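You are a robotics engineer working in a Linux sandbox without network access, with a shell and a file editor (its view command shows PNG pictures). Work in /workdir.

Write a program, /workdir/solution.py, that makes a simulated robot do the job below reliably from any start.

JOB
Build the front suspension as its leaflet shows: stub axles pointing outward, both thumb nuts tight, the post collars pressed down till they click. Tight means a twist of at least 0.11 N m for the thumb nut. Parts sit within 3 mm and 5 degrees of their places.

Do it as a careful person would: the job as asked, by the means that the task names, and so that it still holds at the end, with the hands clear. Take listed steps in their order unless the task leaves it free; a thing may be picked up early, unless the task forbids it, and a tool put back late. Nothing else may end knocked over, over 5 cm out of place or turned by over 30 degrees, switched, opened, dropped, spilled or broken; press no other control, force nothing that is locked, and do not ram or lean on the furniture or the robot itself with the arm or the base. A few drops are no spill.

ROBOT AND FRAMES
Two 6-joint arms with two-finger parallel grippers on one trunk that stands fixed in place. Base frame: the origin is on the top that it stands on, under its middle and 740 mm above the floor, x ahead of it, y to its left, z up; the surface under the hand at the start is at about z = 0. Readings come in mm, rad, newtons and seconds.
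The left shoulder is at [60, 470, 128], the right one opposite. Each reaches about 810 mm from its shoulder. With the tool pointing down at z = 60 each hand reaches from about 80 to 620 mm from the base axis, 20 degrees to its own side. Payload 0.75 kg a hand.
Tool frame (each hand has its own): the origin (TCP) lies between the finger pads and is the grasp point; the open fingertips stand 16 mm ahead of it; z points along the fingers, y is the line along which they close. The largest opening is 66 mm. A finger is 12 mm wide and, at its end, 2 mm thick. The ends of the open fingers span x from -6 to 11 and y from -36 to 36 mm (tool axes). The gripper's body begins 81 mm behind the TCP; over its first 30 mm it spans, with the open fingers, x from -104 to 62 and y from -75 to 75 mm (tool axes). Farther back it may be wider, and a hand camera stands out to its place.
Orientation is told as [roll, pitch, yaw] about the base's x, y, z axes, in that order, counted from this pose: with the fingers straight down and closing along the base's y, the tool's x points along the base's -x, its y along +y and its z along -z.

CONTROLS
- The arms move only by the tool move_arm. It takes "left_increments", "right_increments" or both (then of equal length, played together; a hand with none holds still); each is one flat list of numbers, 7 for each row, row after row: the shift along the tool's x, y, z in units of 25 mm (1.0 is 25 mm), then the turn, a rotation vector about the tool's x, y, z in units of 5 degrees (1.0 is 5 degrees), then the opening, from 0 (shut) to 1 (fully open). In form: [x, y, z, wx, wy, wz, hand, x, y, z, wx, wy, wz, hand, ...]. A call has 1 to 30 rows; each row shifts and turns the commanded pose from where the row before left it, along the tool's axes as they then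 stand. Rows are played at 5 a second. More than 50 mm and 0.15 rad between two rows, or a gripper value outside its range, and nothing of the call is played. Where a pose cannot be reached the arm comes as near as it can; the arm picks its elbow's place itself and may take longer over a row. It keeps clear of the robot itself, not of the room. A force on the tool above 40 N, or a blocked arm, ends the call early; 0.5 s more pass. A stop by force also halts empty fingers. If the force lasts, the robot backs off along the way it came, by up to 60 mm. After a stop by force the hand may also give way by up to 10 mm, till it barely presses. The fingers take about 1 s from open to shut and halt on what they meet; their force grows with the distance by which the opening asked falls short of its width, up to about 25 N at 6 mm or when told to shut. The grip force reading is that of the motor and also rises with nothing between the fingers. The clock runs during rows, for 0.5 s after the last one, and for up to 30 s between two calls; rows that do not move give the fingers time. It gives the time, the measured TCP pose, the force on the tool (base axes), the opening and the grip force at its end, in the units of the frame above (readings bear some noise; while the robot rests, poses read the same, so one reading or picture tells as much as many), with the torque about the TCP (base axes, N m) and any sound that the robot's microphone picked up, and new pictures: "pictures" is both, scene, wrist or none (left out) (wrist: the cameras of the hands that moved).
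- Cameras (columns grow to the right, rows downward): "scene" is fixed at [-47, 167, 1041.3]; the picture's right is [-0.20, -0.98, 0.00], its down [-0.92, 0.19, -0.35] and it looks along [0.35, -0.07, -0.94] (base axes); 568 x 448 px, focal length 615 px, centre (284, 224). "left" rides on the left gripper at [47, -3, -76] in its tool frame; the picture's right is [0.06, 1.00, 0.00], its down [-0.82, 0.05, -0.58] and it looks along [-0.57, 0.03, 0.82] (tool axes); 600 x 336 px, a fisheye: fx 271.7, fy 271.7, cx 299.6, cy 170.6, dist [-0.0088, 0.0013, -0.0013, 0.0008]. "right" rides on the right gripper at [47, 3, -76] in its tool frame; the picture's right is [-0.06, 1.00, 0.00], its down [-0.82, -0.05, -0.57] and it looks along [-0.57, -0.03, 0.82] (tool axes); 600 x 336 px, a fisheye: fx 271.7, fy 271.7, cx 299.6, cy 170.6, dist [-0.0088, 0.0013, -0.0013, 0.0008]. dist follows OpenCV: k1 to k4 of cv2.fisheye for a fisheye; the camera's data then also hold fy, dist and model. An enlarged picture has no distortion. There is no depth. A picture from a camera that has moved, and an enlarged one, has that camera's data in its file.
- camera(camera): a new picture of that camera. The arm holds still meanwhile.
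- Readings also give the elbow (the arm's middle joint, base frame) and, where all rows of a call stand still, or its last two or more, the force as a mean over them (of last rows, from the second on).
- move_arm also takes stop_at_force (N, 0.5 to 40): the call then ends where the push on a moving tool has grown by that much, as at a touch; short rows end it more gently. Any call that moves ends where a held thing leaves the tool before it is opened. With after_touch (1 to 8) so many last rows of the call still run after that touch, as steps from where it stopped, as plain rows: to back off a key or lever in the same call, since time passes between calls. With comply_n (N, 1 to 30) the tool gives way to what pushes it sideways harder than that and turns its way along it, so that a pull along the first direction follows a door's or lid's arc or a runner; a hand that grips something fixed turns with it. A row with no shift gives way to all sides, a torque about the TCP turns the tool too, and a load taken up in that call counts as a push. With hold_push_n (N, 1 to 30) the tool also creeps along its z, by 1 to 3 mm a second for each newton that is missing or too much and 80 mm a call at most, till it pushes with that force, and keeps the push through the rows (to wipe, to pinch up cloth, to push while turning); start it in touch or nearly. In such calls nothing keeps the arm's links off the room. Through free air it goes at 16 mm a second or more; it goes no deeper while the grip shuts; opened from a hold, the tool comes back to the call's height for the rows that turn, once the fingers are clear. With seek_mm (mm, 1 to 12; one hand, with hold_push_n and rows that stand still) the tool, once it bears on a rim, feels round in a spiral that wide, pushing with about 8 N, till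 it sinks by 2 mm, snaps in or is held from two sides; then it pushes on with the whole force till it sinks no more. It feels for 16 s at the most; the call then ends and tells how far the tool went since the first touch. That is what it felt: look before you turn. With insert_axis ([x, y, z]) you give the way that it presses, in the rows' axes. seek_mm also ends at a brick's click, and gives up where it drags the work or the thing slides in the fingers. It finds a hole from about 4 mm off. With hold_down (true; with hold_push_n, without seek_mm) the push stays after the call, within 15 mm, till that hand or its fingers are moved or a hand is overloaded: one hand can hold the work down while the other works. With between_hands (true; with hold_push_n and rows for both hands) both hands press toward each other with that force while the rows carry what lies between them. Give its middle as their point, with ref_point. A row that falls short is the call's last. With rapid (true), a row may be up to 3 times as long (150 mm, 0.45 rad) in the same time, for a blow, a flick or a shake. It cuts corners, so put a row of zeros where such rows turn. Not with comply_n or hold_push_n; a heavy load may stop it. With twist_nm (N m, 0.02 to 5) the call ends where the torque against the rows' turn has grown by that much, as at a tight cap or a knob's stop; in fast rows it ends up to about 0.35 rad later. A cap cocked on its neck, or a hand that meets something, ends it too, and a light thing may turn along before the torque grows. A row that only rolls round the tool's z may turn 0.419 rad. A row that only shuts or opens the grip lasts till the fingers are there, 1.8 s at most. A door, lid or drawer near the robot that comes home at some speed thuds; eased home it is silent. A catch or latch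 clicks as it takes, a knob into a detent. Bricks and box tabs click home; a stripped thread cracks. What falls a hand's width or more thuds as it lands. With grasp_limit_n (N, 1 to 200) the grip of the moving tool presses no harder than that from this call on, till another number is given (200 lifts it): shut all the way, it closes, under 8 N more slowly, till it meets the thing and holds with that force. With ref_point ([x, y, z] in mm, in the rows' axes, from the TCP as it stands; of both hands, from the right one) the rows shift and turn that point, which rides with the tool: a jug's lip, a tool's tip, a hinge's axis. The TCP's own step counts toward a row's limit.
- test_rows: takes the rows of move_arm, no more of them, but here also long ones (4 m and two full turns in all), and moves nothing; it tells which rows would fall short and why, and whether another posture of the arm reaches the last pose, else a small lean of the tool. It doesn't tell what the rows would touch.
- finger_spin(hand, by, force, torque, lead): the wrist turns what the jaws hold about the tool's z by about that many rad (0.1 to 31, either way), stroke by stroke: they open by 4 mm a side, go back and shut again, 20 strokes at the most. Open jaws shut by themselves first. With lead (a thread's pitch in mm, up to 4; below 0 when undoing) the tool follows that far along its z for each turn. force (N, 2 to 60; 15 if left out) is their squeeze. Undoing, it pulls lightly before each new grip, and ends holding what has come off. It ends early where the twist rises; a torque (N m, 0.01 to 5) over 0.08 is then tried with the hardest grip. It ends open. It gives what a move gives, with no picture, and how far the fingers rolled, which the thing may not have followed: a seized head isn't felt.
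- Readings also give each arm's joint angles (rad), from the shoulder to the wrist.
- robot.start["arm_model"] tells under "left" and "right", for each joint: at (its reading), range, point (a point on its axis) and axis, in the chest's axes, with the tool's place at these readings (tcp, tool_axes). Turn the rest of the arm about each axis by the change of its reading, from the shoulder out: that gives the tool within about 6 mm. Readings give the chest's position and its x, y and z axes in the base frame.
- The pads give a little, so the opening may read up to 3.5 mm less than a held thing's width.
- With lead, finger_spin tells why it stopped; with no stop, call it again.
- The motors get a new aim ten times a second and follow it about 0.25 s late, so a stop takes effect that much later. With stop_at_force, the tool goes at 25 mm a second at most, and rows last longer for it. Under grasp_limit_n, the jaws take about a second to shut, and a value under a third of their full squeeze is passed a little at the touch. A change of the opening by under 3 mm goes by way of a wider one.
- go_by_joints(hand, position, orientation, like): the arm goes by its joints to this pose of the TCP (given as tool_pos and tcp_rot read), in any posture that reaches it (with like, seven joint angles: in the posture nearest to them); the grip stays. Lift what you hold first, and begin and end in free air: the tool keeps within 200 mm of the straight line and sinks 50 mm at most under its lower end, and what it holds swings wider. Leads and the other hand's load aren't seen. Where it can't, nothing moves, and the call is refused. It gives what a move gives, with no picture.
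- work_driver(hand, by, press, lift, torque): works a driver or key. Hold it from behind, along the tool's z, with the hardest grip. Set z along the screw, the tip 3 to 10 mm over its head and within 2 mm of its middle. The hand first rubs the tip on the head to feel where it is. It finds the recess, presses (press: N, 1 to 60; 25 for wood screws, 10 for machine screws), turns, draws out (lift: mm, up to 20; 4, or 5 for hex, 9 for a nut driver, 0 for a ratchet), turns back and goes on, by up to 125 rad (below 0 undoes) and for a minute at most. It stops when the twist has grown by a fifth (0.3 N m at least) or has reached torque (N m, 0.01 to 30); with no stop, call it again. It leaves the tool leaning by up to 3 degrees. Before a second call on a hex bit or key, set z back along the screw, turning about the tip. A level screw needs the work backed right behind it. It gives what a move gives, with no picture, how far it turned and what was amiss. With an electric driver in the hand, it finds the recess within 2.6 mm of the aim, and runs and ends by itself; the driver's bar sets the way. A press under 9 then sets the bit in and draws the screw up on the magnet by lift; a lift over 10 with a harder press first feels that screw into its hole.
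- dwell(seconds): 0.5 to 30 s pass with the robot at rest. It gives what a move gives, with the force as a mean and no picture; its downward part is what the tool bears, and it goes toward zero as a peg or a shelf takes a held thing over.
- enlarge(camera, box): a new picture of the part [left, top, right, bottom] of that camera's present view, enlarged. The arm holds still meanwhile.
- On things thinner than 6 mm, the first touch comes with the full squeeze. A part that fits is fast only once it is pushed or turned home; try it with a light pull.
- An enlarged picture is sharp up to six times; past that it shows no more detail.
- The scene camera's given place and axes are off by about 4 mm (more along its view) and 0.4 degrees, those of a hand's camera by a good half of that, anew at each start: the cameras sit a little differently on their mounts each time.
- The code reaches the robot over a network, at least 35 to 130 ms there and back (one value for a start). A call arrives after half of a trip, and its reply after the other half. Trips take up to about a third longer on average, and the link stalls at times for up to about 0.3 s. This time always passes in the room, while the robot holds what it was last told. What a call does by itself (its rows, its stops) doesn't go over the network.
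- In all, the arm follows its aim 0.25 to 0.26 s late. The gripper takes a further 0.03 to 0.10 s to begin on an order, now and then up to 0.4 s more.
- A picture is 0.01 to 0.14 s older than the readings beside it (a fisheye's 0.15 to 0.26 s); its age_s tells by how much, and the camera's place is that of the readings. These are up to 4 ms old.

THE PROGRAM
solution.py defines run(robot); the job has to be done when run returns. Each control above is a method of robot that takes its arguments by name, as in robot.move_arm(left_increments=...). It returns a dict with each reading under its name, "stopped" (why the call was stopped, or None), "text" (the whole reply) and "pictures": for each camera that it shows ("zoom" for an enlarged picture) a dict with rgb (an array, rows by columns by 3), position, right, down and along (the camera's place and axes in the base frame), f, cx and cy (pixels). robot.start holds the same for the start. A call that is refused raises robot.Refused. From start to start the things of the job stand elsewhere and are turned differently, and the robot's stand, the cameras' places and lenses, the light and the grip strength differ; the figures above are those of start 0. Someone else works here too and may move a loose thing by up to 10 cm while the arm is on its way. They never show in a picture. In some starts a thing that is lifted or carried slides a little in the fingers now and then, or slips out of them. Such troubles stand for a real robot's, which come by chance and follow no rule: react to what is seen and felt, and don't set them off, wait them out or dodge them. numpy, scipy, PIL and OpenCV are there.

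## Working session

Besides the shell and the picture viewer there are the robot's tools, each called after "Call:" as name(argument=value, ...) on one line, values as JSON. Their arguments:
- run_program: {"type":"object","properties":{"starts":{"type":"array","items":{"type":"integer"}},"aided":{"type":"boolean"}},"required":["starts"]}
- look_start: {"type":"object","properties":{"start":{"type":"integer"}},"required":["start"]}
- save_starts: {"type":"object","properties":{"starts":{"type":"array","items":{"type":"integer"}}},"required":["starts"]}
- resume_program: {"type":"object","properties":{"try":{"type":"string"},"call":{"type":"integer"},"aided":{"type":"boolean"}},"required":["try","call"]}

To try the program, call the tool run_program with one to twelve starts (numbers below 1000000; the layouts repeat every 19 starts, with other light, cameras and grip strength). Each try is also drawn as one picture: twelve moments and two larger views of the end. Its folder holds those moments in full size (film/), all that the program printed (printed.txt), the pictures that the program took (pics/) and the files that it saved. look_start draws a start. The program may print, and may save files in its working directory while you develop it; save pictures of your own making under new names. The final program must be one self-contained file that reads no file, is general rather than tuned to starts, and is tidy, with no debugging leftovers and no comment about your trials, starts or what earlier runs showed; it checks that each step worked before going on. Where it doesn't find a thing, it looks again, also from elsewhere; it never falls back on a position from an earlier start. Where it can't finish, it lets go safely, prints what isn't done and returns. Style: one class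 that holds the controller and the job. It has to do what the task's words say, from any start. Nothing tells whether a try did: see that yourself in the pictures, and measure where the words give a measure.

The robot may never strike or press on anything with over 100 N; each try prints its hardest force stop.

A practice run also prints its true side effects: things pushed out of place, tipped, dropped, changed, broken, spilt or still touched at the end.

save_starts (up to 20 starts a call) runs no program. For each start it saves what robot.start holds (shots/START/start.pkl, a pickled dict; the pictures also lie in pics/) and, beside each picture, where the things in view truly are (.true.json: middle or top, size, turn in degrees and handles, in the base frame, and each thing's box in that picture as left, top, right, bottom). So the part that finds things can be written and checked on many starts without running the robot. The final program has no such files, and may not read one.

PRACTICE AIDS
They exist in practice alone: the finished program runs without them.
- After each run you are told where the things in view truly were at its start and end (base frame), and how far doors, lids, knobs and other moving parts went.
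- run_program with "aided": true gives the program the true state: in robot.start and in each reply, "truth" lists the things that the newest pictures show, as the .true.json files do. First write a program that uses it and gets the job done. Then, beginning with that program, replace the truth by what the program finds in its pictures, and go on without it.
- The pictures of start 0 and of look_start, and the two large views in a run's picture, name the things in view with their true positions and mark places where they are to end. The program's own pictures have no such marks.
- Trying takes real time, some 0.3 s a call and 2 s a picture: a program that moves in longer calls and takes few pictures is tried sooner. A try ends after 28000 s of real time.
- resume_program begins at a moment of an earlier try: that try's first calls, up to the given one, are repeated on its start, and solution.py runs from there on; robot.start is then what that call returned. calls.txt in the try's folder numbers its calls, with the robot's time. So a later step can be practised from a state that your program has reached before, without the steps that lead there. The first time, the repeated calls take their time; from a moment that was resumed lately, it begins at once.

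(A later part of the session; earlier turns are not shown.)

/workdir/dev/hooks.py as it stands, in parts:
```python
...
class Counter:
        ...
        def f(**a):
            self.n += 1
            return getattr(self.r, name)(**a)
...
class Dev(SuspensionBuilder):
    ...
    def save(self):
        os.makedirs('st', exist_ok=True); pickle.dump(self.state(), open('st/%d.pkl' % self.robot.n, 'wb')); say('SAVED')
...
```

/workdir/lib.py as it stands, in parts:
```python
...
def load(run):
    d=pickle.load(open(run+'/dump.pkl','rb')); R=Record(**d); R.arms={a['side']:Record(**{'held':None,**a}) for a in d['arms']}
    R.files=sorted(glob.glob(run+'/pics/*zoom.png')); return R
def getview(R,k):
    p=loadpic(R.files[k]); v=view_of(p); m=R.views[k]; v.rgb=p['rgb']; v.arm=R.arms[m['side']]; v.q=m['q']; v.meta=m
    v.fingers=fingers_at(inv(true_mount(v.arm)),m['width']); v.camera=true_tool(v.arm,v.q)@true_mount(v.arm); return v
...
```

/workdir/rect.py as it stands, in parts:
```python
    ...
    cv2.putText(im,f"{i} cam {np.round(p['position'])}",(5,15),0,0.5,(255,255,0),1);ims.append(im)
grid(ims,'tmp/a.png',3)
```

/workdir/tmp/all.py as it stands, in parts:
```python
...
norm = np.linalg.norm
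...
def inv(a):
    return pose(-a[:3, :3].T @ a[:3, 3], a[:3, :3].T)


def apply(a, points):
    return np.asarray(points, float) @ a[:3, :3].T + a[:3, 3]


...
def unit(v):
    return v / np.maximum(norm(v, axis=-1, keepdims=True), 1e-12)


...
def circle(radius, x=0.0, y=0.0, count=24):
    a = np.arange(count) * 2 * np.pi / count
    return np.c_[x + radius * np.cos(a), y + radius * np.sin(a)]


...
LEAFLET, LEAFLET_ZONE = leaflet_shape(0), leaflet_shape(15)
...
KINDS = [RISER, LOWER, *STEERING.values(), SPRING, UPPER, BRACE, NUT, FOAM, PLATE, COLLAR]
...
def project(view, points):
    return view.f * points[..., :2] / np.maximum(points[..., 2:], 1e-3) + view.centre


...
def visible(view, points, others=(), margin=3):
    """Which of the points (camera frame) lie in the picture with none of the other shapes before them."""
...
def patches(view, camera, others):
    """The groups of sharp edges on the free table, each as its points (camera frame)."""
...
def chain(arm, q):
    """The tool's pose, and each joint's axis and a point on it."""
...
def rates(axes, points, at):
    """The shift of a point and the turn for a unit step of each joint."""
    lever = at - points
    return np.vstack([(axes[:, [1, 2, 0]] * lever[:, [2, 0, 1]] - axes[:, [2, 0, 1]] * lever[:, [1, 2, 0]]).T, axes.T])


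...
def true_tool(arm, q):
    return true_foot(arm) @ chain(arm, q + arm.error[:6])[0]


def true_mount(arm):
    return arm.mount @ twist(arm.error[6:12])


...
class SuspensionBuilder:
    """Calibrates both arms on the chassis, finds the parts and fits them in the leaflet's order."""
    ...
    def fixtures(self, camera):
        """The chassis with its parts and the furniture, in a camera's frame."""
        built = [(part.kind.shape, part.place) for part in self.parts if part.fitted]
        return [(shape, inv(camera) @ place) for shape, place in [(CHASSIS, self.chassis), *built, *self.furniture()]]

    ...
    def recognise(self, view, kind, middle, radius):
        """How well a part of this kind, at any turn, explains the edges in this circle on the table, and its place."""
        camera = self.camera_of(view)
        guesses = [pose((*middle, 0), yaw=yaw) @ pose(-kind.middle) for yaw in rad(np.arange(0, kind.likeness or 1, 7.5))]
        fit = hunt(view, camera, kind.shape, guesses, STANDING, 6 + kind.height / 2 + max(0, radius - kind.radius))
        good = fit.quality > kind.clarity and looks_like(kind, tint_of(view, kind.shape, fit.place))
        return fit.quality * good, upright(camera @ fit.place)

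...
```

```bash
cd /workdir; export OMP_NUM_THREADS=1; cat > fr1.py <<'E'
from lib import *
import sys
run=sys.argv[1]
rec=pickle.load(open(run+'/rec.pkl','rb')); R=load(run); arm=R.arms['right']
q0=rec[0][2]; c0=rec[0][1]; p0=chain(arm,q0)[0][:3,3]
def tau(r):
    t,ax,pt=chain(arm,r[2]); return rates(ax,pt,t[:3,3]).T@np.r_[np.array(r[3])/1000,r[4]]
np.set_printoptions(precision=1)
for tag,j in (('j1',1),('j2',2)):
    rr=[r for r in rec if r[0]==tag]
    print(tag,' '.join('%d:%.1f(%.1f)'%((r[1]-q0)[j]*1000,(r[2]-q0)[j]*1000,tau(r)[j]) for r in rr))
for r in rec:
    if r[0][0]!='j': print(r[0],'dq',((r[2]-q0)*1000)[:5],'lag',((r[2]-r[1])*1000)[:5],'dp',chain(arm,r[2])[0][:3,3]-p0,'q5 %.1f'%r[2][5],'tau',tau(r)[:3])
E
python fr1.py runs/027_start64
```

```text
j1 -12:1.4(2.9) -17:2.1(-0.8) -22:2.9(-1.1) -27:2.2(0.7) -32:3.4(2.2) -37:3.0(-1.1) -42:3.2(-1.0) -47:3.4(2.5) -52:-6.1(-1.9) -57:-6.0(3.0) -62:-9.2(-0.7) -67:-14.2(0.2) -62:-14.5(-1.8) -57:-14.9(-2.0) -52:-14.4(-0.3) -47:-16.2(2.5) -42:-15.1(-1.3) -37:-15.1(0.1) -32:-16.9(2.4) -27:-14.7(-2.1) -22:-13.2(0.9) -17:-14.8(-2.3) -12:-11.3(-0.5) -7:1.7(2.9) -2:0.9(-0.8) 2:5.8(-0.6) 7:18.6(2.1) 12:21.5(-2.3) 7:20.6(2.3) 2:25.5(2.4) -2:22.3(-0.0) -7:24.1(2.7) -12:23.1(0.6) -17:22.9(-0.9) -22:23.1(2.1) -27:22.9(1.0) -32:22.5(-1.3) -37:21.6(1.7) -42:13.0(0.4) -47:12.1(1.8) -52:10.8(2.8) -57:-4.0(-2.1) -62:-4.9(1.5) -67:-15.1(-0.3) -62:-12.3(-1.7) -57:-14.2(-2.2) -52:-17.9(2.8) -47:-15.6(-1.6) -42:-15.1(-0.2) -37:-15.3(2.4) -32:-17.9(1.7) -27:-15.4(-1.6)
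j2 -16:-16.6(3.5) -21:-29.2(5.1) -26:-41.1(4.1) -31:-51.1(0.5) -36:-46.9(0.7) -41:-47.8(4.4) -46:-52.8(1.8) -51:-55.0(4.1) -56:-56.4(-0.1) -61:-73.0(5.0) -66:-82.6(3.2) -71:-74.6(-3.1) -66:-72.9(-2.5) -61:-70.1(-2.8) -56:-61.7(3.7) -51:-61.8(1.4) -46:-52.2(3.1) -41:-53.0(-2.6) -36:-45.0(2.7) -31:-42.4(0.4) -26:-31.8(-2.5) -21:-31.3(-1.7) -16:-22.7(3.9) -11:-25.5(3.6) -6:-27.0(0.6) -1:-24.1(1.0) 3:0.7(-2.5) 8:1.5(1.8) 3:1.6(1.9) -1:-12.2(2.8) -6:-11.3(-1.2) -11:-16.1(4.0) -16:-22.7(-1.0) -21:-32.6(4.5) -26:-30.1(0.6) -31:-34.4(1.5) -36:-49.9(4.4) -41:-48.8(-1.6) -46:-53.9(4.2) -51:-52.2(1.7) -56:-71.7(3.9) -61:-76.2(-2.6) -66:-77.5(4.3) -71:-92.3(4.5) -66:-82.2(-2.5) -61:-67.0(-3.1) -56:-61.5(4.2) -51:-58.6(-3.4) -46:-57.8(2.7) -41:-48.4(1.4) -36:-42.2(-1.0) -31:-47.4(3.3)
0 dq [0. 0. 0. 0. 0.] lag [-2.7  7.  11.2  0.7  1. ] dp [0. 0. 0.] q5 0.1 tau [-0.3  2.8  5. ]
dwell dq [  3.1  -4.3 -46.2  -2.6  11.5] lag [  0.5  22.7 -15.   -1.9  12.5] dp [ 2.1  5.2 16.3] q5 0.1 tau [-0.4  1.   2.2]
dwell dq [  3.2  -3.7 -47.2  -2.6  12. ] lag [  0.6  23.3 -16.   -1.9  13. ] dp [ 2.1  5.3 16.3] q5 0.1 tau [0.  0.8 1.7]
dwell dq [  3.2  -1.1 -51.7  -2.4  15.9] lag [  0.5  25.9 -20.5  -1.8  16.8] dp [ 2.1  5.3 16.2] q5 0.1 tau [0.  0.9 1.6]
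move-15 dq [  2.7  -1.3  -1.9  -2.  -26.7] lag [  0.   42.2 -19.7  -1.4  17. ] dp [2.3 5.3 1.4] q5 0.1 tau [ 0.3 -1.8 -3.8]
dwell dq [  3.4  -2.5   0.3  -4.  -27.6] lag [  0.7  40.9 -17.5  -3.4  16.1] dp [2.2 5.1 1.4] q5 0.1 tau [ 0.2 -1.  -2.8]
roll dq [  3.7  -2.5  10.2  -3.4 -34.9] lag [ 1.  41.  -7.6 -2.8  8.8] dp [ 1.8  4.8 -1.6] q5 2.1 tau [-0.1  2.6  2.6]
roll dq [  3.   -4.    6.7  -0.  -28.8] lag [  0.4  39.4 -11.2   0.6  14.9] dp [1.2 4.7 0.3] q5 0.0 tau [0.  2.5 2.4]
roll dq [  3.2  -3.9  -3.4  -0.9 -26.2] lag [  0.5  39.5 -21.2  -0.3  17.5] dp [1.8 5.6 3.3] q5 -2.1 tau [ 0.4 -1.7 -2.7]
roll dq [  3.   -5.6  -0.3  -0.5 -27.2] lag [  0.3  37.8 -18.1   0.1  16.5] dp [1.8 5.4 3.3] q5 -0.0 tau [-0.1 -2.4 -3.5]
roll dq [  2.9  -7.3   4.8  -2.4 -31. ] lag [  0.2  36.2 -13.1  -1.8  12.7] dp [2.1 4.8 2.7] q5 2.1 tau [-0.1 -1.8 -3.7]
roll dq [  2.9  -8.7  10.9  -1.  -32.3] lag [ 0.2 34.8 -7.  -0.5 11.4] dp [1.4 4.5 1.6] q5 0.0 tau [0.1 2.  2.7]
move15 dq [  2.7  -0.8 -62.9  -3.   26.7] lag [ 0.   5.9  6.2 -2.3  0.6] dp [ 2.2  4.8 19.4] q5 0.0 tau [-0.1  2.5  4.8]
dwell dq [  2.8  -2.  -61.1  -3.   24. ] lag [ 0.1  4.8  8.  -2.4 -2. ] dp [ 2.3  5.  19.5] q5 0.0 tau [-0.3  2.2  4.1]
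roll dq [  3.5  14.5 -91.9  -4.3  44.9] lag [  0.9  21.2 -22.7  -3.6  18.9] dp [ 2.7  5.7 19.6] q5 2.1 tau [-0.5 -2.4 -1.6]
roll dq [  3.4  13.7 -85.8  -2.2  42. ] lag [  0.8  20.5 -16.7  -1.5  16. ] dp [ 2.2  5.8 18.2] q5 0.0 tau [-0.  -1.9 -1.6]
roll dq [  3.   16.3 -94.3  -2.8  47.1] lag [  0.3  23.1 -25.1  -2.1  21.1] dp [ 2.5  5.8 19.3] q5 -2.1 tau [0.4 1.4 3.3]
roll dq [  2.1  17.6 -90.   -0.6  44.3] lag [ -0.6  24.4 -20.9   0.1  18.2] dp [ 2.7  5.8 17.3] q5 -0.0 tau [0.  2.6 4.4]
roll dq [  3.1  19.7 -87.3  -1.6  41.6] lag [  0.4  26.5 -18.1  -0.9  15.5] dp [ 2.5  5.9 15.3] q5 2.1 tau [-0.4 -2.5 -3.2]
roll dq [  2.7  19.  -84.5  -1.2  38.4] lag [  0.1  25.8 -15.3  -0.5  12.4] dp [ 2.7  6.2 14.9] q5 0.0 tau [-0.5 -1.6 -2.1]
move-15 dq [  2.8  18.5 -29.7  -2.   -6.9] lag [  0.1  48.7 -25.4  -1.4  22.1] dp [ 2.8  6.1 -1.2] q5 0.0 tau [-0.3 -1.8 -4.1]
ease dq [  2.5  17.9 -25.9  -2.  -10.1] lag [-0.5 26.  -0.8 -0.5  5. ] dp [ 2.9  6.  -2. ] q5 0.0 tau [0.5 1.3 1.6]
dwell dq [  2.5  19.  -29.3  -2.   -7.8] lag [-0.6 27.1 -4.2 -0.5  7.3] dp [ 3.   6.1 -1.6] q5 0.0 tau [0.1 0.3 0.7]
roll dq [  2.7  19.8 -40.4  -4.   -1.6] lag [ -0.4  27.9 -15.3  -2.5  13.5] dp [3.6 6.3 1.3] q5 2.1 tau [ 0.  -1.6 -1.8]
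roll dq [  3.4  19.3 -26.9  -0.9 -10.5] lag [ 0.3 27.4 -1.8  0.6  4.6] dp [ 2.5  6.6 -2.5] q5 0.0 tau [0.1 0.7 0. ]
roll dq [  2.7  19.2 -40.1  -2.    0.7] lag [ -0.4  27.3 -15.   -0.5  15.8] dp [2.8 6.2 1.5] q5 -2.1 tau [ 0.1 -0.2 -0.2]
roll dq [  3.5  18.9 -42.4  -4.7   2.4] lag [  0.4  27.  -17.3  -3.2  17.5] dp [3.1 6.3 2.4] q5 -0.0 tau [0.1 0.7 1.1]
roll dq [  3.8  19.3 -42.2  -4.6  -0.2] lag [  0.8  27.4 -17.1  -3.1  14.9] dp [3.2 6.6 2.1] q5 2.1 tau [-0.1 -2.2 -3. ]
roll dq [  3.3  18.7 -30.4   0.1  -9.4] lag [ 0.2 26.8 -5.3  1.6  5.7] dp [ 2.6  7.  -1.1] q5 0.0 tau [-0.1 -0.8 -1.2]
move15 dq [   2.8   31.5 -111.4    0.    54.8] lag [-0.2  9.7 -1.9  1.6  6.3] dp [ 3.1  7.3 16. ] q5 0.0 tau [-0.3  3.   4.9]
ease dq [   3.4   31.7 -106.4    0.    49.6] lag [ 0.3 26.9 -2.9 -0.5  4.4] dp [ 3.   7.7 14.4] q5 0.0 tau [-0.6 -2.1 -3.1]
dwell dq [   3.4   30.4 -103.3    0.    47.8] lag [ 0.3 25.7  0.2 -0.5  2.7] dp [ 2.9  7.6 14.2] q5 0.0 tau [-0.  -1.2 -2.2]
roll dq [   3.2   32.  -117.7   -0.1   56.5] lag [  0.1  27.2 -14.1  -0.6  11.3] dp [ 3.3  7.7 17.6] q5 2.1 tau [ 0.  -0.1 -0.3]
roll dq [   3.7   30.9 -104.3    0.    50.3] lag [ 0.6 26.2 -0.8 -0.5  5.1] dp [ 2.6  7.4 14.2] q5 0.0 tau [0.  0.9 0.7]
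roll dq [   3.    34.5 -129.8    1.7   66.8] lag [ -0.1  29.8 -26.3   1.1  21.7] dp [ 2.8  7.8 19.8] q5 -2.1 tau [-0.3  2.5  4. ]
roll dq [   3.    34.  -116.5   -2.6   59.3] lag [ -0.1  29.3 -13.   -3.2  14.1] dp [ 3.4  7.  16.1] q5 -0.0 tau [ 0.2 -1.  -1.8]
roll dq [   3.4   33.3 -117.8    0.2   59.8] lag [  0.3  28.5 -14.3  -0.4  14.6] dp [ 2.8  7.3 16.9] q5 2.1 tau [-0.3  2.2  3.4]
roll dq [   3.2   34.1 -117.6    2.1   56.3] lag [  0.   29.4 -14.1   1.6  11.2] dp [ 3.   8.2 16.4] q5 0.0 tau [ 0.3 -1.2 -1.8]
```

```bash
cd /workdir; export OMP_NUM_THREADS=1; cat > fr2.py <<'E'
from lib import *
import sys
run=sys.argv[1]
rec=pickle.load(open(run+'/rec.pkl','rb')); R=load(run); arm=R.arms['right']
q0=rec[0][2]; p0=chain(arm,q0)[0]; print(q0)
u=unit((p0[:3,3]-arm.points[1])*[1,1,0])
t,ax,pt=chain(arm,q0); print('axis5 vs z',ax[5]@t[:3,:3], (pt[5]-t[:3,3])@t[:3,:3]); print(arm.points-arm.points[1], arm.limits.T)
for tag,j in (('j1',1),('j2',2)):
    rr=[r for r in rec if r[0]==tag]
    print(tag,' '.join('%d:z%.1f,r%.1f,w%d'%((r[1]-q0)[j]*1000,(chain(arm,r[2])[0]-p0)[2,3],(chain(arm,r[2])[0]-p0)[:3,3]@u,(r[2]-r[1])[4]*1000) for r in rr))
E
python fr2.py runs/027_start64; python - <<'E'
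import pickle
s=pickle.load(open('/workdir/shots/0/start.pkl','rb')); print(s['arm_model']['right'])
E
```

```text
[ 0.97  0.75  0.75 -0.    1.64  0.06]
axis5 vs z [0. 0. 1.] [  0.05  -0.   -95.01]
[[  0.    0.  -48. ]
 [  0.    0.    0. ]
 [ 85.3 107.2 273.5]
 [208.2 261.5 306.7]
 [269.6 338.6 323.2]
 [268.8 337.6 218.5]] [[-3.01 -1.78  0.45 -3.01 -1.79 -3.01]
 [ 3.01  1.18  3.07  3.01  2.16  3.01]]
j1 -12:z2.5,r0.4,w8 -17:z2.6,r1.3,w5 -22:z2.6,r1.7,w4 -27:z2.6,r1.9,w2 -32:z3.6,r1.4,w9 -37:z1.7,r1.5,w3 -42:z-0.4,r1.7,w-3 -47:z1.0,r0.8,w5 -52:z3.9,r0.9,w-1 -57:z5.2,r0.4,w4 -62:z7.9,r0.6,w5 -67:z9.8,r0.5,w3 -62:z9.4,r1.0,w0 -57:z8.8,r0.8,w-1 -52:z6.3,r0.7,w-7 -47:z9.5,r0.2,w1 -42:z9.7,r0.7,w0 -37:z9.8,r0.7,w1 -32:z9.6,r0.5,w-1 -27:z10.5,r0.9,w2 -22:z10.0,r1.2,w2 -17:z9.3,r1.0,w-1 -12:z7.3,r1.2,w-2 -7:z1.8,r0.5,w6 -2:z1.1,r0.9,w1 2:z-0.9,r1.4,w0 7:z-6.3,r0.6,w9 12:z-7.1,r1.5,w7 7:z-7.9,r1.0,w5 2:z-6.1,r1.7,w15 -2:z-11.4,r0.9,w-1 -7:z-6.4,r1.5,w13 -12:z-4.6,r1.6,w16 -17:z-6.9,r1.7,w8 -22:z-6.8,r1.7,w9 -27:z-6.5,r1.7,w10 -32:z-5.8,r1.6,w12 -37:z-5.6,r2.0,w9 -42:z-2.0,r1.6,w8 -47:z-0.7,r1.5,w10 -52:z1.8,r1.5,w16 -57:z9.0,r1.8,w11 -62:z8.6,r1.3,w11 -67:z12.2,r1.1,w6 -62:z10.6,r1.3,w4 -57:z10.1,r1.1,w1 -52:z9.9,r0.2,w0 -47:z9.2,r0.7,w-1 -42:z9.4,r0.4,w1 -37:z11.2,r0.8,w4 -32:z12.2,r1.1,w1 -27:z13.7,r1.5,w7
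j2 -16:z13.5,r1.5,w6 -21:z16.4,r2.2,w13 -26:z18.0,r3.2,w19 -31:z19.4,r4.0,w23 -36:z19.3,r5.0,w15 -41:z19.8,r5.3,w14 -46:z19.6,r6.8,w11 -51:z20.8,r7.1,w11 -56:z22.0,r8.3,w5 -61:z27.6,r8.9,w15 -66:z29.5,r9.9,w18 -71:z26.7,r11.7,w3 -66:z26.4,r11.7,w2 -61:z25.2,r11.1,w2 -56:z21.9,r8.9,w7 -51:z22.4,r8.8,w8 -46:z19.4,r7.8,w5 -41:z18.9,r7.6,w7 -36:z16.6,r5.9,w9 -31:z15.1,r5.6,w8 -26:z11.9,r4.6,w5 -21:z11.8,r4.6,w4 -16:z9.9,r2.8,w6 -11:z10.4,r2.4,w10 -6:z10.3,r2.2,w13 -1:z9.2,r1.0,w16 3:z2.4,r-1.4,w7 8:z1.1,r-2.0,w9 3:z1.2,r-2.4,w11 -1:z5.8,r-1.1,w17 -6:z5.8,r-0.2,w11 -11:z6.3,r0.0,w14 -16:z8.8,r1.4,w13 -21:z12.2,r2.8,w14 -26:z12.4,r3.5,w9 -31:z13.4,r3.9,w10 -36:z17.7,r5.4,w15 -41:z17.1,r6.6,w8 -46:z18.5,r6.9,w11 -51:z19.9,r7.0,w9 -56:z24.7,r8.6,w16 -61:z24.5,r10.5,w11 -66:z26.8,r10.6,w11 -71:z30.4,r11.0,w20 -66:z27.0,r10.9,w13 -61:z21.9,r10.2,w5 -56:z21.2,r8.6,w8 -51:z19.6,r8.2,w8 -46:z18.5,r7.6,w11 -41:z17.0,r7.0,w6 -36:z16.4,r6.6,w3 -31:z16.2,r5.6,w12
{'at': [0.89082, 0.24312, 0.0, 1.10357, -0.00105, 1.80886, 0.88959], 'range': [[-3.05433, 3.05433], [-1.81514, 1.22173], [0.0, 0.0], [0.03491, 3.10669], [-3.05433, 3.05433], [-1.8326, 2.19911], [-3.05433, 3.05433]], 'point': [[60.0, -470.0, -48.0], [60.0, -470.0, 0.0], [60.0, -470.0, 0.0], [141.8, -368.9, 276.9], [264.4, -217.3, 321.3], [325.7, -141.5, 343.5], [324.8, -142.7, 238.8]], 'axis': [[0.0, 0.0, 1.0], [-0.7776, 0.6288, 0.0], [0.0, 0.0, 0.0], [-0.7776, 0.6288, 0.0], [0.6131, 0.7581, 0.2222], [-0.7774, 0.629, -0.001], [-0.0081, -0.0116, -0.9999]], 'slides': [False, False, False, False, False, False, False], 'tcp': [324.1, -143.8, 143.8], 'tool_axes': [[-1.0, -0.0001, 0.0073], [-0.0001, 0.9999, -0.0116], [-0.0073, -0.0116, -0.9999]]}
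```

```bash
cd /workdir; export OMP_NUM_THREADS=1; cat > sv.py <<'E'
from lib import *
import sys
for run in sys.argv[1:]:
    R=load(run); prev=None; print(run)
    vs=[(k,v) for k,v in enumerate(R.views)]
    for (k,v),(k2,v2) in zip(vs,vs[1:]):
        if v['tag']=='survey':
            new=[a[0][:9] for a,b in zip(v2['parts'],v['parts']) if a[1] is not None and b[1] is None]
            gone=[a[0][:9] for a,b in zip(v2['parts'],v['parts']) if a[1] is None and b[1] is not None]
            arm=R.arms[v['side']]; c=true_tool(arm,v['q'])@true_mount(arm)
            print(k,v['side'][0],'call',v['call'],'cam',c[:3,3].round(),'+',new,'-',gone)
E
python sv.py runs/026_start58 runs/026_start64 | cut -c1-200; cat src/c_view.py
```

```text
runs/026_start58
15 r call 52 cam [164. -85. 363.] + ['riser blo', 'left stee', 'kingpin s', 'thumb nut', 'thumb nut', 'post coll', 'post coll'] - []
16 r call 55 cam [ 302. -230.  358.] + ['right ste', 'upper wis', 'cross bra', 'bumper pl'] - []
17 l call 59 cam [296. 306. 360.] + ['lower wis', 'kingpin s', 'upper wis'] - []
18 l call 62 cam [179. 279. 373.] + [] - []
19 l call 65 cam [ 91. 152. 339.] + ['lower wis'] - []
20 r call 69 cam [ 347. -348.  372.] + [] - []
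21 r call 72 cam [ 182. -277.  372.] + [] - []
22 r call 75 cam [ 278. -123.  340.] + [] - []
23 l call 79 cam [373. 365. 361.] + ['foam bump'] - []
24 l call 82 cam [175. 433. 372.] + [] - []
25 l call 85 cam [104. 196. 367.] + [] - []
26 r call 89 cam [ 374. -365.  360.] + [] - []
27 r call 92 cam [ 308. -152.  359.] + [] - []
28 r call 95 cam [ 101. -196.  371.] + [] - []
29 r call 98 cam [ 227. -314.  368.] + [] - []
30 l call 102 cam [370. 433. 361.] + [] - []
31 l call 105 cam [ 95. 177. 358.] + [] - []
32 r call 109 cam [  92. -176.  362.] + [] - []
33 r call 112 cam [ 278. -197.  297.] + [] - []
34 r call 115 cam [ 445. -212.  274.] + ['riser blo'] - []
110 r call 724 cam [ 310. -154.  363.] + [] - []
111 r call 727 cam [ 213. -139.  342.] + [] - []
112 r call 730 cam [ 296. -302.  363.] + [] - []
113 r call 733 cam [ 163. -171.  362.] + [] - []
114 l call 737 cam [302. 230. 360.] + [] - []
115 l call 740 cam [ 95. 177. 366.] + [] - []
116 l call 743 cam [294. 305. 362.] + [] - []
117 r call 747 cam [ 444. -209.  276.] + ['thumb nut'] - []
runs/026_start64
15 r call 52 cam [166. -89. 363.] + ['riser blo', 'riser blo', 'right ste', 'kingpin s', 'thumb nut', 'thumb nut', 'bumper pl', 'post coll', 'post coll'] - []
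16 r call 55 cam [ 305. -234.  359.] + ['left stee', 'upper wis', 'cross bra'] - []
17 l call 59 cam [294. 302. 362.] + ['kingpin s', 'upper wis'] - []
18 l call 62 cam [179. 276. 371.] + [] - []
19 l call 65 cam [ 91. 151. 340.] + ['lower wis'] - []
20 r call 69 cam [ 348. -349.  370.] + [] - []
21 r call 72 cam [ 182. -277.  373.] + [] - []
22 l call 76 cam [370. 434. 359.] + ['foam bump'] - []
23 l call 79 cam [175. 432. 372.] + [] - []
24 l call 82 cam [313. 154. 357.] + [] - []
25 l call 85 cam [104. 196. 368.] + [] - []
26 r call 89 cam [ 403. -313.  337.] + [] - []
27 r call 92 cam [ 119. -220.  369.] + [] - []
28 l call 96 cam [372. 362. 362.] + [] - []
29 l call 99 cam [214. 134. 340.] + [] - []
30 l call 102 cam [ 95. 175. 360.] + [] - []
31 r call 106 cam [ 372. -433.  362.] + [] - []
32 r call 109 cam [ 103. -199.  370.] + [] - []
33 r call 112 cam [ 363. -196.  298.] + [] - []
34 r call 115 cam [202. -26. 299.] + [] - []
35 l call 119 cam [356. 172. 299.] + [] - []
36 l call 122 cam [182. 178. 299.] + [] - []
37 l call 125 cam [358. 338. 301.] + [] - []
38 r call 129 cam [ 196. -283.  300.] + [] - []
39 r call 132 cam [ 181. -192.  278.] + [] - []
40 r call 135 cam [ 445. -275.  299.] + [] - []
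41 r call 138 cam [ 463. -172.  249.] + ['lower wis'] - []
# ---------------------------------------------------------------- finding shapes in pictures

def view_of(picture):
    """An enlarged picture with its colour gradients."""
    smooth = cv2.GaussianBlur(picture["rgb"].astype(np.float32), (0, 0), 0.8)
    level = np.sqrt((cv2.blur(smooth.mean(2), (5, 5)) + 25) / 125)[..., None]
    dx = cv2.Sobel(smooth, cv2.CV_32F, 1, 0, scale=1 / 8) / level
    dy = cv2.Sobel(smooth, cv2.CV_32F, 0, 1, scale=1 / 8) / level
    return Record(smooth=smooth, dx=dx, dy=dy, grain=max(0.35, float(np.median(np.sqrt((dx ** 2).mean(2))))),
                  f=picture["f"], centre=np.array([picture["cx"], picture["cy"]]) - 0.5,
                  size=np.array(smooth.shape[1::-1]), maps={})


def project(view, points):
    return view.f * points[..., :2] / np.maximum(points[..., 2:], 1e-3) + view.centre


def rays(view, pixels):
    pixels = np.asarray(pixels, float)
    return np.concatenate([(pixels - view.centre) / view.f, np.ones(pixels.shape[:-1] + (1,))], -1)


def visible(view, points, others=(), margin=3):
    """Which of the points (camera frame) lie in the picture with none of the other shapes before them."""
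    pixels = project(view, points)
    keep = ((pixels > margin) & (pixels < view.size - 1 - margin)).all(-1) & (points[:, 2] > 10)
    for shape, place in others:
        index = np.flatnonzero(keep)
        keep[index[hidden_by(shape, place, points[index])]] = False
    return keep


def trace(view, shape, place, others=(), margin=3):
    """The visible edge samples: indices, pixels, normals in the picture, weights."""
    seen, contour = edges_of(shape, inv(place)[:3, 3])
    points = apply(place, shape.point[seen])
    keep = visible(view, points, others, margin)
    seen, contour, points = seen[keep], contour[keep], points[keep]
    pixels = project(view, points)
    step = project(view, points + 0.1 * shape.tangent[seen] @ place[:3, :3].T) - pixels
    length = np.minimum(1, norm(step, axis=1) * points[:, 2] / view.f * 12)
    return seen, pixels, unit(step)[:, ::-1] * [1, -1], shape.weight[seen] * length * np.where(contour, 1, 0.7)


def peaks(view, pixels, normals, reach):
    """Offsets and strengths of the clearest edges that cross each normal."""
    steps = np.arange(-reach - 1, reach + 2)
    along = normals[:, ::-1] * [1, -1]
    gx = gy = 0
    for side in (-1.5, 0, 1.5):
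        grid = ((pixels + side * along)[:, None] + steps[:, None] * normals[:, None]).astype(np.float32)
        gx = gx + cv2.remap(view.dx, grid, None, cv2.INTER_LINEAR) / 3
        gy = gy + cv2.remap(view.dy, grid, None, cv2.INTER_LINEAR) / 3
    nx, ny = normals.astype(np.float32).T[..., None, None]
    across, askew = (np.sqrt(np.einsum("ijk,ijk->ij", g, g) / 3) for g in (gx * nx + gy * ny, gx * ny - gy * nx))
    before, here, after = across[:, :-2], across[:, 1:-1], across[:, 2:]
    floor = cv2.morphologyEx(across, cv2.MORPH_OPEN, np.ones((1, 11)))
    strength = np.where((here >= before) & (here > after), here - (1.2 * askew + floor)[:, 1:-1], 0).clip(0)
    offset = steps[1:-1] + 0.5 * (before - after) / np.minimum(before - 2 * here + after, -1e-6)
    best = np.argsort(-strength, 1)[:, :5]
    strength = np.take_along_axis(strength, best, 1) ** 2
    return np.take_along_axis(offset, best, 1), strength / (strength + (2.5 * view.grain) ** 2)


def slopes(view, shape, place, seen, normals):
    """How far each sample moves along its normal for a twist of the shape in its own frame."""
    points = apply(place, shape.point[seen])
    rate = np.c_[normals, -(normals * points[:, :2]).sum(1) / points[:, 2]] * view.f / points[:, 2:]
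    rate = rate @ place[:3, :3]
    return np.c_[rate, np.cross(shape.point[seen], rate)]


def refine(view, shape, place, prior, others=(), reaches=(10, 5, 4), anchor=None):
    """Draws the shape on to the picture's edges while the prior holds it near the anchor.

    Gives its place in the camera's frame, the information on it, the share of its edges found and their amount.
    """
    anchor = place if anchor is None else anchor
    for reach in reaches:
        seen, pixels, normals, weight = trace(view, shape, place, others)
        if len(seen) < 12:
            return Record(place=anchor, information=prior, quality=0.0, count=0.0)
        offset, strength = peaks(view, pixels, normals, reach)
        slope = slopes(view, shape, place, seen, normals)
        away, step = twist_of(inv(anchor) @ place), np.zeros(6)
        for sigma in np.geomspace(reach / 2.2, max(0.8, reach / 5), 6):
            miss = offset - (slope @ step)[:, None]
            belief = strength * np.exp(-0.5 * (miss / sigma) ** 2)
            total = belief.sum(1)
            trust = weight * total / (total + 0.25) / (2.5 * sigma) ** 2
            information = prior + slope.T @ (slope * trust[:, None])
            pull = slope.T @ (trust * (belief * miss).sum(1) / (total + 1e-9))
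            step += np.linalg.solve(information, pull - prior @ (away + step))
        place = place @ twist(step)
    return Record(place=place, information=information, quality=float(weight @ belief.max(1) / weight.sum()),
                  count=weight.sum())


def sharp_edges(view):
    """How clearly each pixel lies on a sharp edge (0 to 1), and twice the direction of that edge's normal."""
    if "sharp" not in view.maps:
        xx, yy, xy = (cv2.GaussianBlur((a * b).mean(2), (0, 0), 1.0)
                      for a, b in ((view.dx, view.dx), (view.dy, view.dy), (view.dx, view.dy)))
        strength = np.sqrt(np.sqrt((xx - yy) ** 2 + 4 * xy ** 2))
        strength = cv2.morphologyEx(strength, cv2.MORPH_TOPHAT, np.ones((9, 9))) ** 2
        view.maps["sharp"] = strength / (strength + (2.5 * view.grain) ** 2), np.arctan2(2 * xy, xx - yy)
    return view.maps["sharp"]


def edge_maps(view, shrink, pad):
    """Coarse maps of how near a sharp edge of each of twelve directions is."""
    if (shrink, pad) not in view.maps:
        strength, direction = sharp_edges(view)
        maps = []
        for k in range(12):
            layer = strength * np.exp(6 * (np.cos(direction - k * np.pi / 6) - 1)).astype(np.float32)
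            layer = cv2.dilate(layer, np.ones((shrink, shrink)), anchor=(0, 0))[::shrink, ::shrink]
            maps.append(np.pad(cv2.GaussianBlur(layer, (0, 0), 0.7), pad, constant_values=0.15))
        view.maps[shrink, pad] = np.array(maps)
    return view.maps[shrink, pad]


def slide(view, shape, place, others=(), reach=40, shrink=3):
    """Shifts the shape across the line of sight to where its edges match best; gives the score and the place."""
    _, pixels, normals, weight = trace(view, shape, place, others, margin=-reach // 2)
    if len(pixels) < 12:
        return 0.0, place
    total = np.cumsum(weight)
    pick = np.searchsorted(total, (np.arange(160) + 0.5) / 160 * total[-1])
    span = int(np.ceil(reach / shrink))
    pad = 32 * (span // 16 + 1) + 2
    layer = np.round(np.arctan2(normals[pick, 1], normals[pick, 0]) * 12 / np.pi).astype(int) % 12
    column, row = (np.floor((pixels[pick] + 0.5) / shrink).astype(int) + pad - span).T
    windows = np.lib.stride_tricks.sliding_window_view(edge_maps(view, shrink, pad), (2 * span + 1,) * 2, (1, 2))
    score = windows[layer, row, column].mean(0)
    down, right = np.unravel_index(score.argmax(), score.shape)
    shift = np.array([right - span, down - span, 0]) * shrink / view.f * apply(place, shape.middle)[2]
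    return float(score.max()), shifted(place, shift)


def grounded(camera, place, height=0.0):
    """The place (camera frame) moved along the line of sight till it is at this height."""
    eye, spot = camera[:3, 3], apply(camera, place[:3, 3])
    return shifted(place, place[:3, 3] * (height - spot[2]) / (spot[2] - eye[2]))


def hunt(view, camera, shape, guesses, prior, reach, tries=2):
    """The best fit of a shape that stands near one of the guesses (base frame); reach is in mm."""
    back = inv(camera)
    scale = view.f / apply(back, guesses[0][:3, 3])[2]
    shrink = int(np.clip(np.round(scale * shape.radius / 25), 2, 8))
    found = sorted((slide(view, shape, back @ guess, view.fingers, int(reach * scale), shrink) for guess in guesses),
                   key=lambda item: -item[0])
    reaches = [size for size in (24, 16, 10, 7) if size < 3.3 * shrink] + [5, 4]
    return max((refine(view, shape, grounded(camera, place, guesses[0][2, 3]), prior, view.fingers, reaches)
                for _, place in found[:tries]), key=lambda fit: fit.quality)


def patches(view, camera, others):
    """The groups of sharp edges on the free table, each as its points (camera frame)."""
    step = 3
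    grid = np.stack(np.meshgrid(*(np.arange(1, size, step) for size in view.size)), -1)
    lines = rays(view, grid.reshape(-1, 2))
    points = lines * ((4 - camera[2, 3]) / np.minimum(lines @ camera[2, :3], -0.1))[:, None]
    free = cv2.erode(visible(view, points, others, 0).reshape(grid.shape[:2]).astype(np.uint8), np.ones((3, 3)))
    sharp = (cv2.dilate(sharp_edges(view)[0], np.ones((step, step)))[1::step, 1::step] > 0.55) * free
    labels = cv2.connectedComponents(cv2.dilate(sharp, np.ones((3, 3))))[1] * sharp
    counts = np.bincount(labels.ravel())
    return [points[labels.ravel() == k] for k in range(1, len(counts)) if counts[k] > 10]


def tint_of(view, shape, place):
    """Logarithms of the red and blue to green, and of the brightness, of a shape's top against the table round it."""
    def colour(points):
        pixels = project(view, apply(place, points)).astype(np.float32)[None]
        return np.log(np.median(cv2.remap(view.smooth, pixels, None, cv2.INTER_LINEAR,
                                          borderMode=cv2.BORDER_REPLICATE)[0], 0) + 8)
    red, green, blue = colour(shape.top) - colour(np.c_[circle(shape.radius + 9, *shape.middle[:2]), np.zeros(24)])
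    return np.array([red - green, blue - green, (red + green + blue) / 3])
```

```bash
cd /workdir; export OMP_NUM_THREADS=1; python - <<'E'
from lib import *
R=load('runs/026_start64'); ims=[]
for k in (16,24,27,33,40,41):
    v=getview(R,k); p=project(v,apply(inv(v.camera),np.array([[455,-39,5.]])))[0]
    im=v.rgb.copy(); cv2.circle(im,tuple(int(x) for x in p),70,(0,255,0),2); cv2.putText(im,str(k),(10,40),0,1.2,(255,0,0),2)
    ims.append(cv2.resize(im,(500,500)))
Image.fromarray(np.vstack([np.hstack(ims[:3]),np.hstack(ims[3:])])).save('tmp/a.png')
E
```

```text
(no output)
```

View /workdir/tmp/a.png

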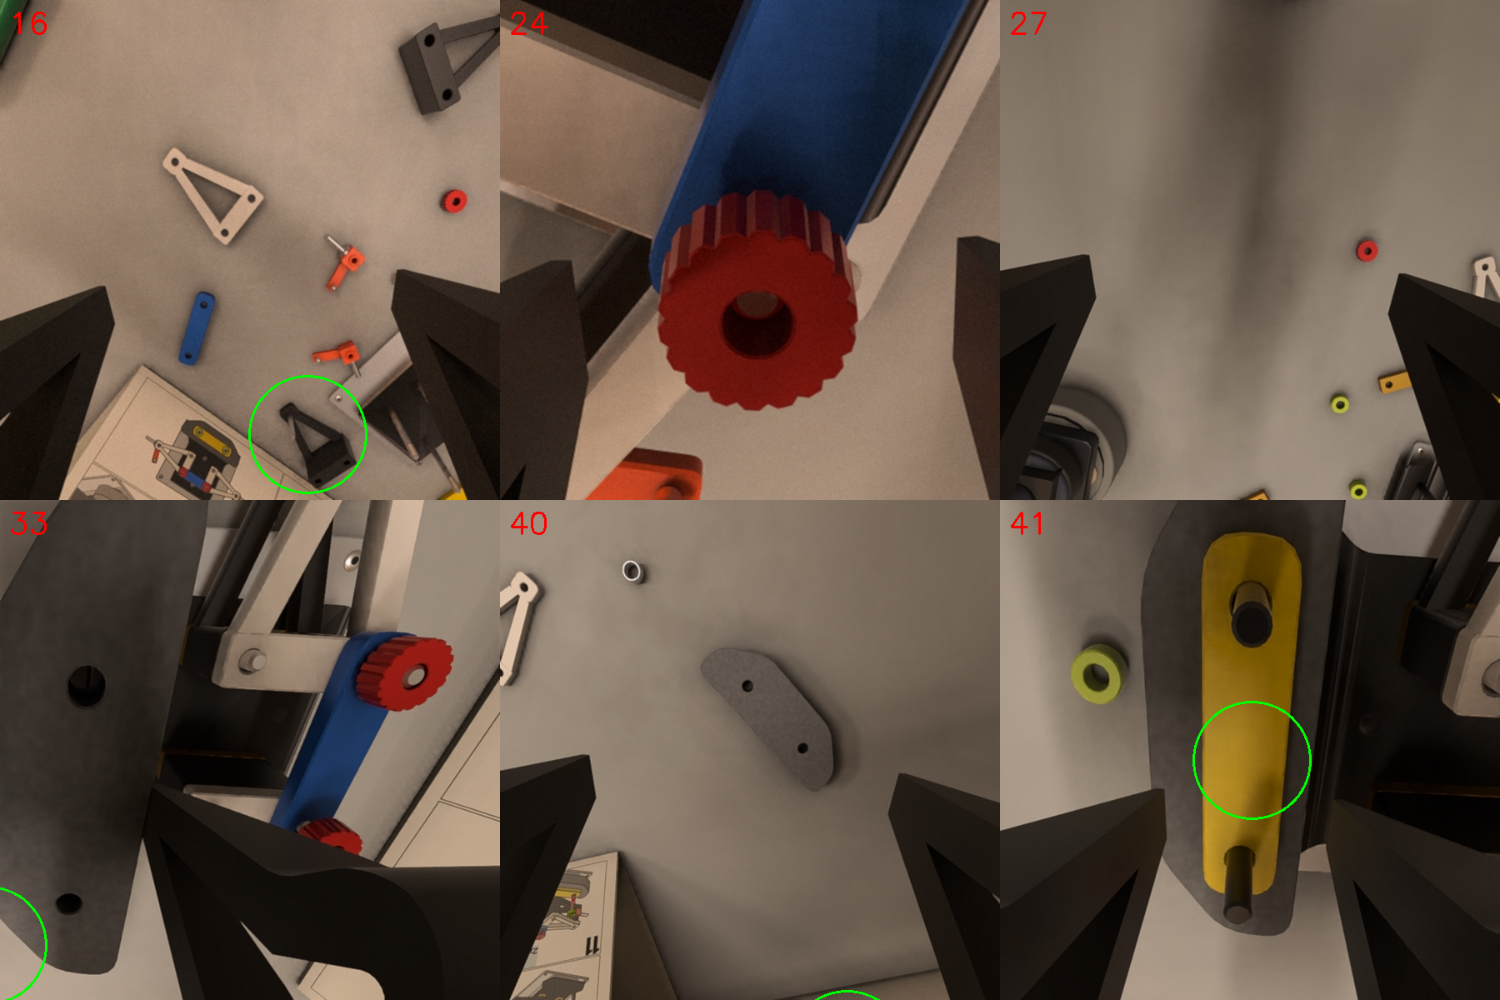

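```bash
cd /workdir; export OMP_NUM_THREADS=1; sed -i "s#R.files=sorted(glob.glob(run+'/pics/\*zoom.png'))#R.files=sorted(glob.glob(run+'/pics/*zoom.png'),key=lambda f:int(os.path.basename(f).split('_')[0]))#" lib.py; cat plan1.py | head -40; cat > sv2.py <<'E'
from lib import *
import sys
run=sys.argv[1]; spot=np.array(eval(sys.argv[2])); R=load(run)
start=pickle.load(open('shots/0/start.pkl','rb'))
B=SuspensionBuilder(Record(start=start)); B.arms=list(R.arms.values()); B.chassis=R.chassis; B.leaflets=[(LEAFLET if s else LEAFLET_ZONE,p) for s,p in R.leaf]
for k,m in enumerate(R.views):
    if m['tag']!='survey' or k>60: continue
    v=getview(R,k); cam=v.camera; loc=apply(inv(cam),np.array([[*spot,4.]]))
    if not visible(v,loc,v.fingers)[0]: continue
    others=v.fingers+B.fixtures(cam); print('view',k,project(v,loc).round())
    for g in patches(v,cam,others):
        pts=apply(cam,g)
        if norm(pts[:,:2]-spot,axis=1).min()<30:
            mid,rad_=cv2.minEnclosingCircle(pts[:,:2].astype(np.float32)); out=[]
            for kind in KINDS:
                if 0.6*kind.radius<rad_<kind.radius+0.6*kind.height+8:
                    q,pl=B.recognise(v,kind,mid,rad_)
                    if q: out.append((kind.name,round(q,2),round(visible(v,apply(inv(cam)@pl,kind.shape.cloud),others).mean(),2)))
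            print('   ',len(g),np.round(mid),round(rad_),out)
E
python sv2.py runs/026_start64 455,-39; grep -o "riser block middle \[[^]]*\]" runs/026_start58/*.txt | head; python - <<'E'
from lib import *
R=load('/workdir/runs/026_start58'); print([(p[0],p[1][:3,3]) for p in R.views[35]['parts'][:2]])
E
```

```text
from det import *
def fmt(m): return '%s%.0f/%.0f'%(m.arm.side[0].upper(),np.degrees(tilt_of(m.tool@pose(rotation=DOWN))),m.cost)
def nm(k): return k.name.split()[-2][:2]+k.name.split()[-1][:2]
for run in sys.argv[1:]:
    R=load(run); b=builder(R); b.steps=leaflet_steps(); b.parts=[Record(kind=s.kind,place=None,fitted=False,failures=[],quality=0,clear=False) for s in b.steps]
    #[p['place'] for p in pickle.load(open(sorted(glob.glob(run+'/st/*'),key=lambda f:int(f.split('/')[-1][:-4]))[0],'rb'))['parts']]
    n=0
    for k,m in enumerate(R.views):
        if m['tag']!='survey' or all(p.place is not None for p in b.parts) or any(x[2:]==(True,) for x in m['parts']): continue
        b.take_stock(getview(R,k)); n+=1
    T=truth(int(run.split('start')[1])); print(n,'views, missing',[p.kind.name for p in b.parts if p.place is None],'off',[(p.kind.name,p.place[:2,3].round()) for p in b.loose() if not any(t['name']==p.kind.name and norm(apply(p.place,p.kind.middle)[:2]-t['centre'][:2])<20 for t in T)])
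    t1=time.time(); out=[]
    for s in b.steps:
        for p in b.loose():
            if p.clear: continue
            m=b.plan_clearing(p); p.clear=m is None
            if m:
                out.append('[%s %s %d,%d>%d,%d]'%(nm(p.kind),fmt(m),*p.place[:2,3],*m.stop[:2,3])); p.place=upright(m.stop@inv(m.hold.tool))
        p,m=b.next_move(s); w=nm(s.kind)+':'
        for it in range(3):
            if m is None: w+='NONE'; break
            w+=fmt(m)
            if m.stop is None:
                c=b.easiest(m.arm,m.hold,b.seat_of(s),s.entry+6,with_columns(b.clutter(p)))[0]
                if c>0.5: w+='(%.1f)'%c
                break
            p.place=upright(m.stop@inv(m.hold.tool)); m=b.plan(p,s); w+='>'
        out.append(w)
        if p is None: p=[p for p in b.parts if p.kind is s.kind and not p.fitted][0]
        p.place=b.seat_of(s); p.fitted=True; s.part=p
        for k in b.steps:
            if k.kind.lever and k.part and k.base is s.base and s.kind is SPRING:
                m=min(b.picks_of(k.part,[k.kind.lever],LEANS[:4],with_columns(b.clutter(k.part))),key=lambda m:m.cost); out.append('t'+fmt(m))
    print(run[-2:],'plan %.0f s'%(time.time()-t1),R.chassis[:2,3],' '.join(out),flush=True)
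view 16 [[370. 521.]]
    1051 [523. -84.] 130 []
view 17 [[ 44. 589.]]
    473 [478.  85.] 142 []
view 24 [[257. 525.]]
    928 [482.  11.] 124 []
view 29 [[455. 475.]]
    740 [ 435. -107.] 104 []
view 33 [[180. 568.]]
    439 [454. -43.] 38 [('lower wishbone', np.float64(0.64), np.float64(0.61))]
view 41 [[298. 281.]]
    942 [451. -25.] 54 [('lower wishbone', np.float64(0.63), np.float64(1.0))]
[('riser block', array([167.61,  20.06,   0.  ])), ('riser block', array([465.3 ,  69.52,   0.  ]))]
```

```bash
cd /workdir; export OMP_NUM_THREADS=1; grep leaflet runs/026_start64/log.txt runs/026_start58/log.txt; cat > sv3.py <<'E'
from lib import *
import sys
run=sys.argv[1]; R=load(run)
start=pickle.load(open('shots/0/start.pkl','rb'))
B=SuspensionBuilder(Record(start=start)); B.arms=list(R.arms.values()); B.chassis=R.chassis; B.leaflets=[(LEAFLET if s else LEAFLET_ZONE,p) for s,p in R.leaf]
ims=[]
for k in map(int,sys.argv[2:]):
    v=getview(R,k); cam=v.camera; others=v.fingers+B.fixtures(cam); im=v.rgb.copy()
    for n,g in enumerate(patches(v,cam,others)):
        for p in project(v,g): cv2.circle(im,tuple(int(x) for x in p),1,[(0,255,0),(255,0,255),(0,255,255),(255,255,0),(255,0,0)][n%5],-1)
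    ims.append(im)
Image.fromarray(np.hstack(ims)).save('tmp/a.png')
E
python sv3.py runs/026_start64 16 24
```

```text
runs/026_start64/log.txt:  55  10 c27 v7 leaflet 0.99 285.60 [ 3.05  3.48 -0.    0.09 -0.01  0.54]
runs/026_start64/log.txt:  97  13 c49 v14 leaflet 0.99 214.99 [-7.76  7.19 -0.    0.05  0.01 -0.36]
runs/026_start58/log.txt:  54  10 c27 v7 leaflet 0.97 253.64 [ 10.58 -18.26  -0.     0.11  -0.03   0.28]
runs/026_start58/log.txt:  96  14 c49 v14 leaflet 0.73 210.68 [-10.01  -2.4    0.     0.01   0.    -0.54]
```

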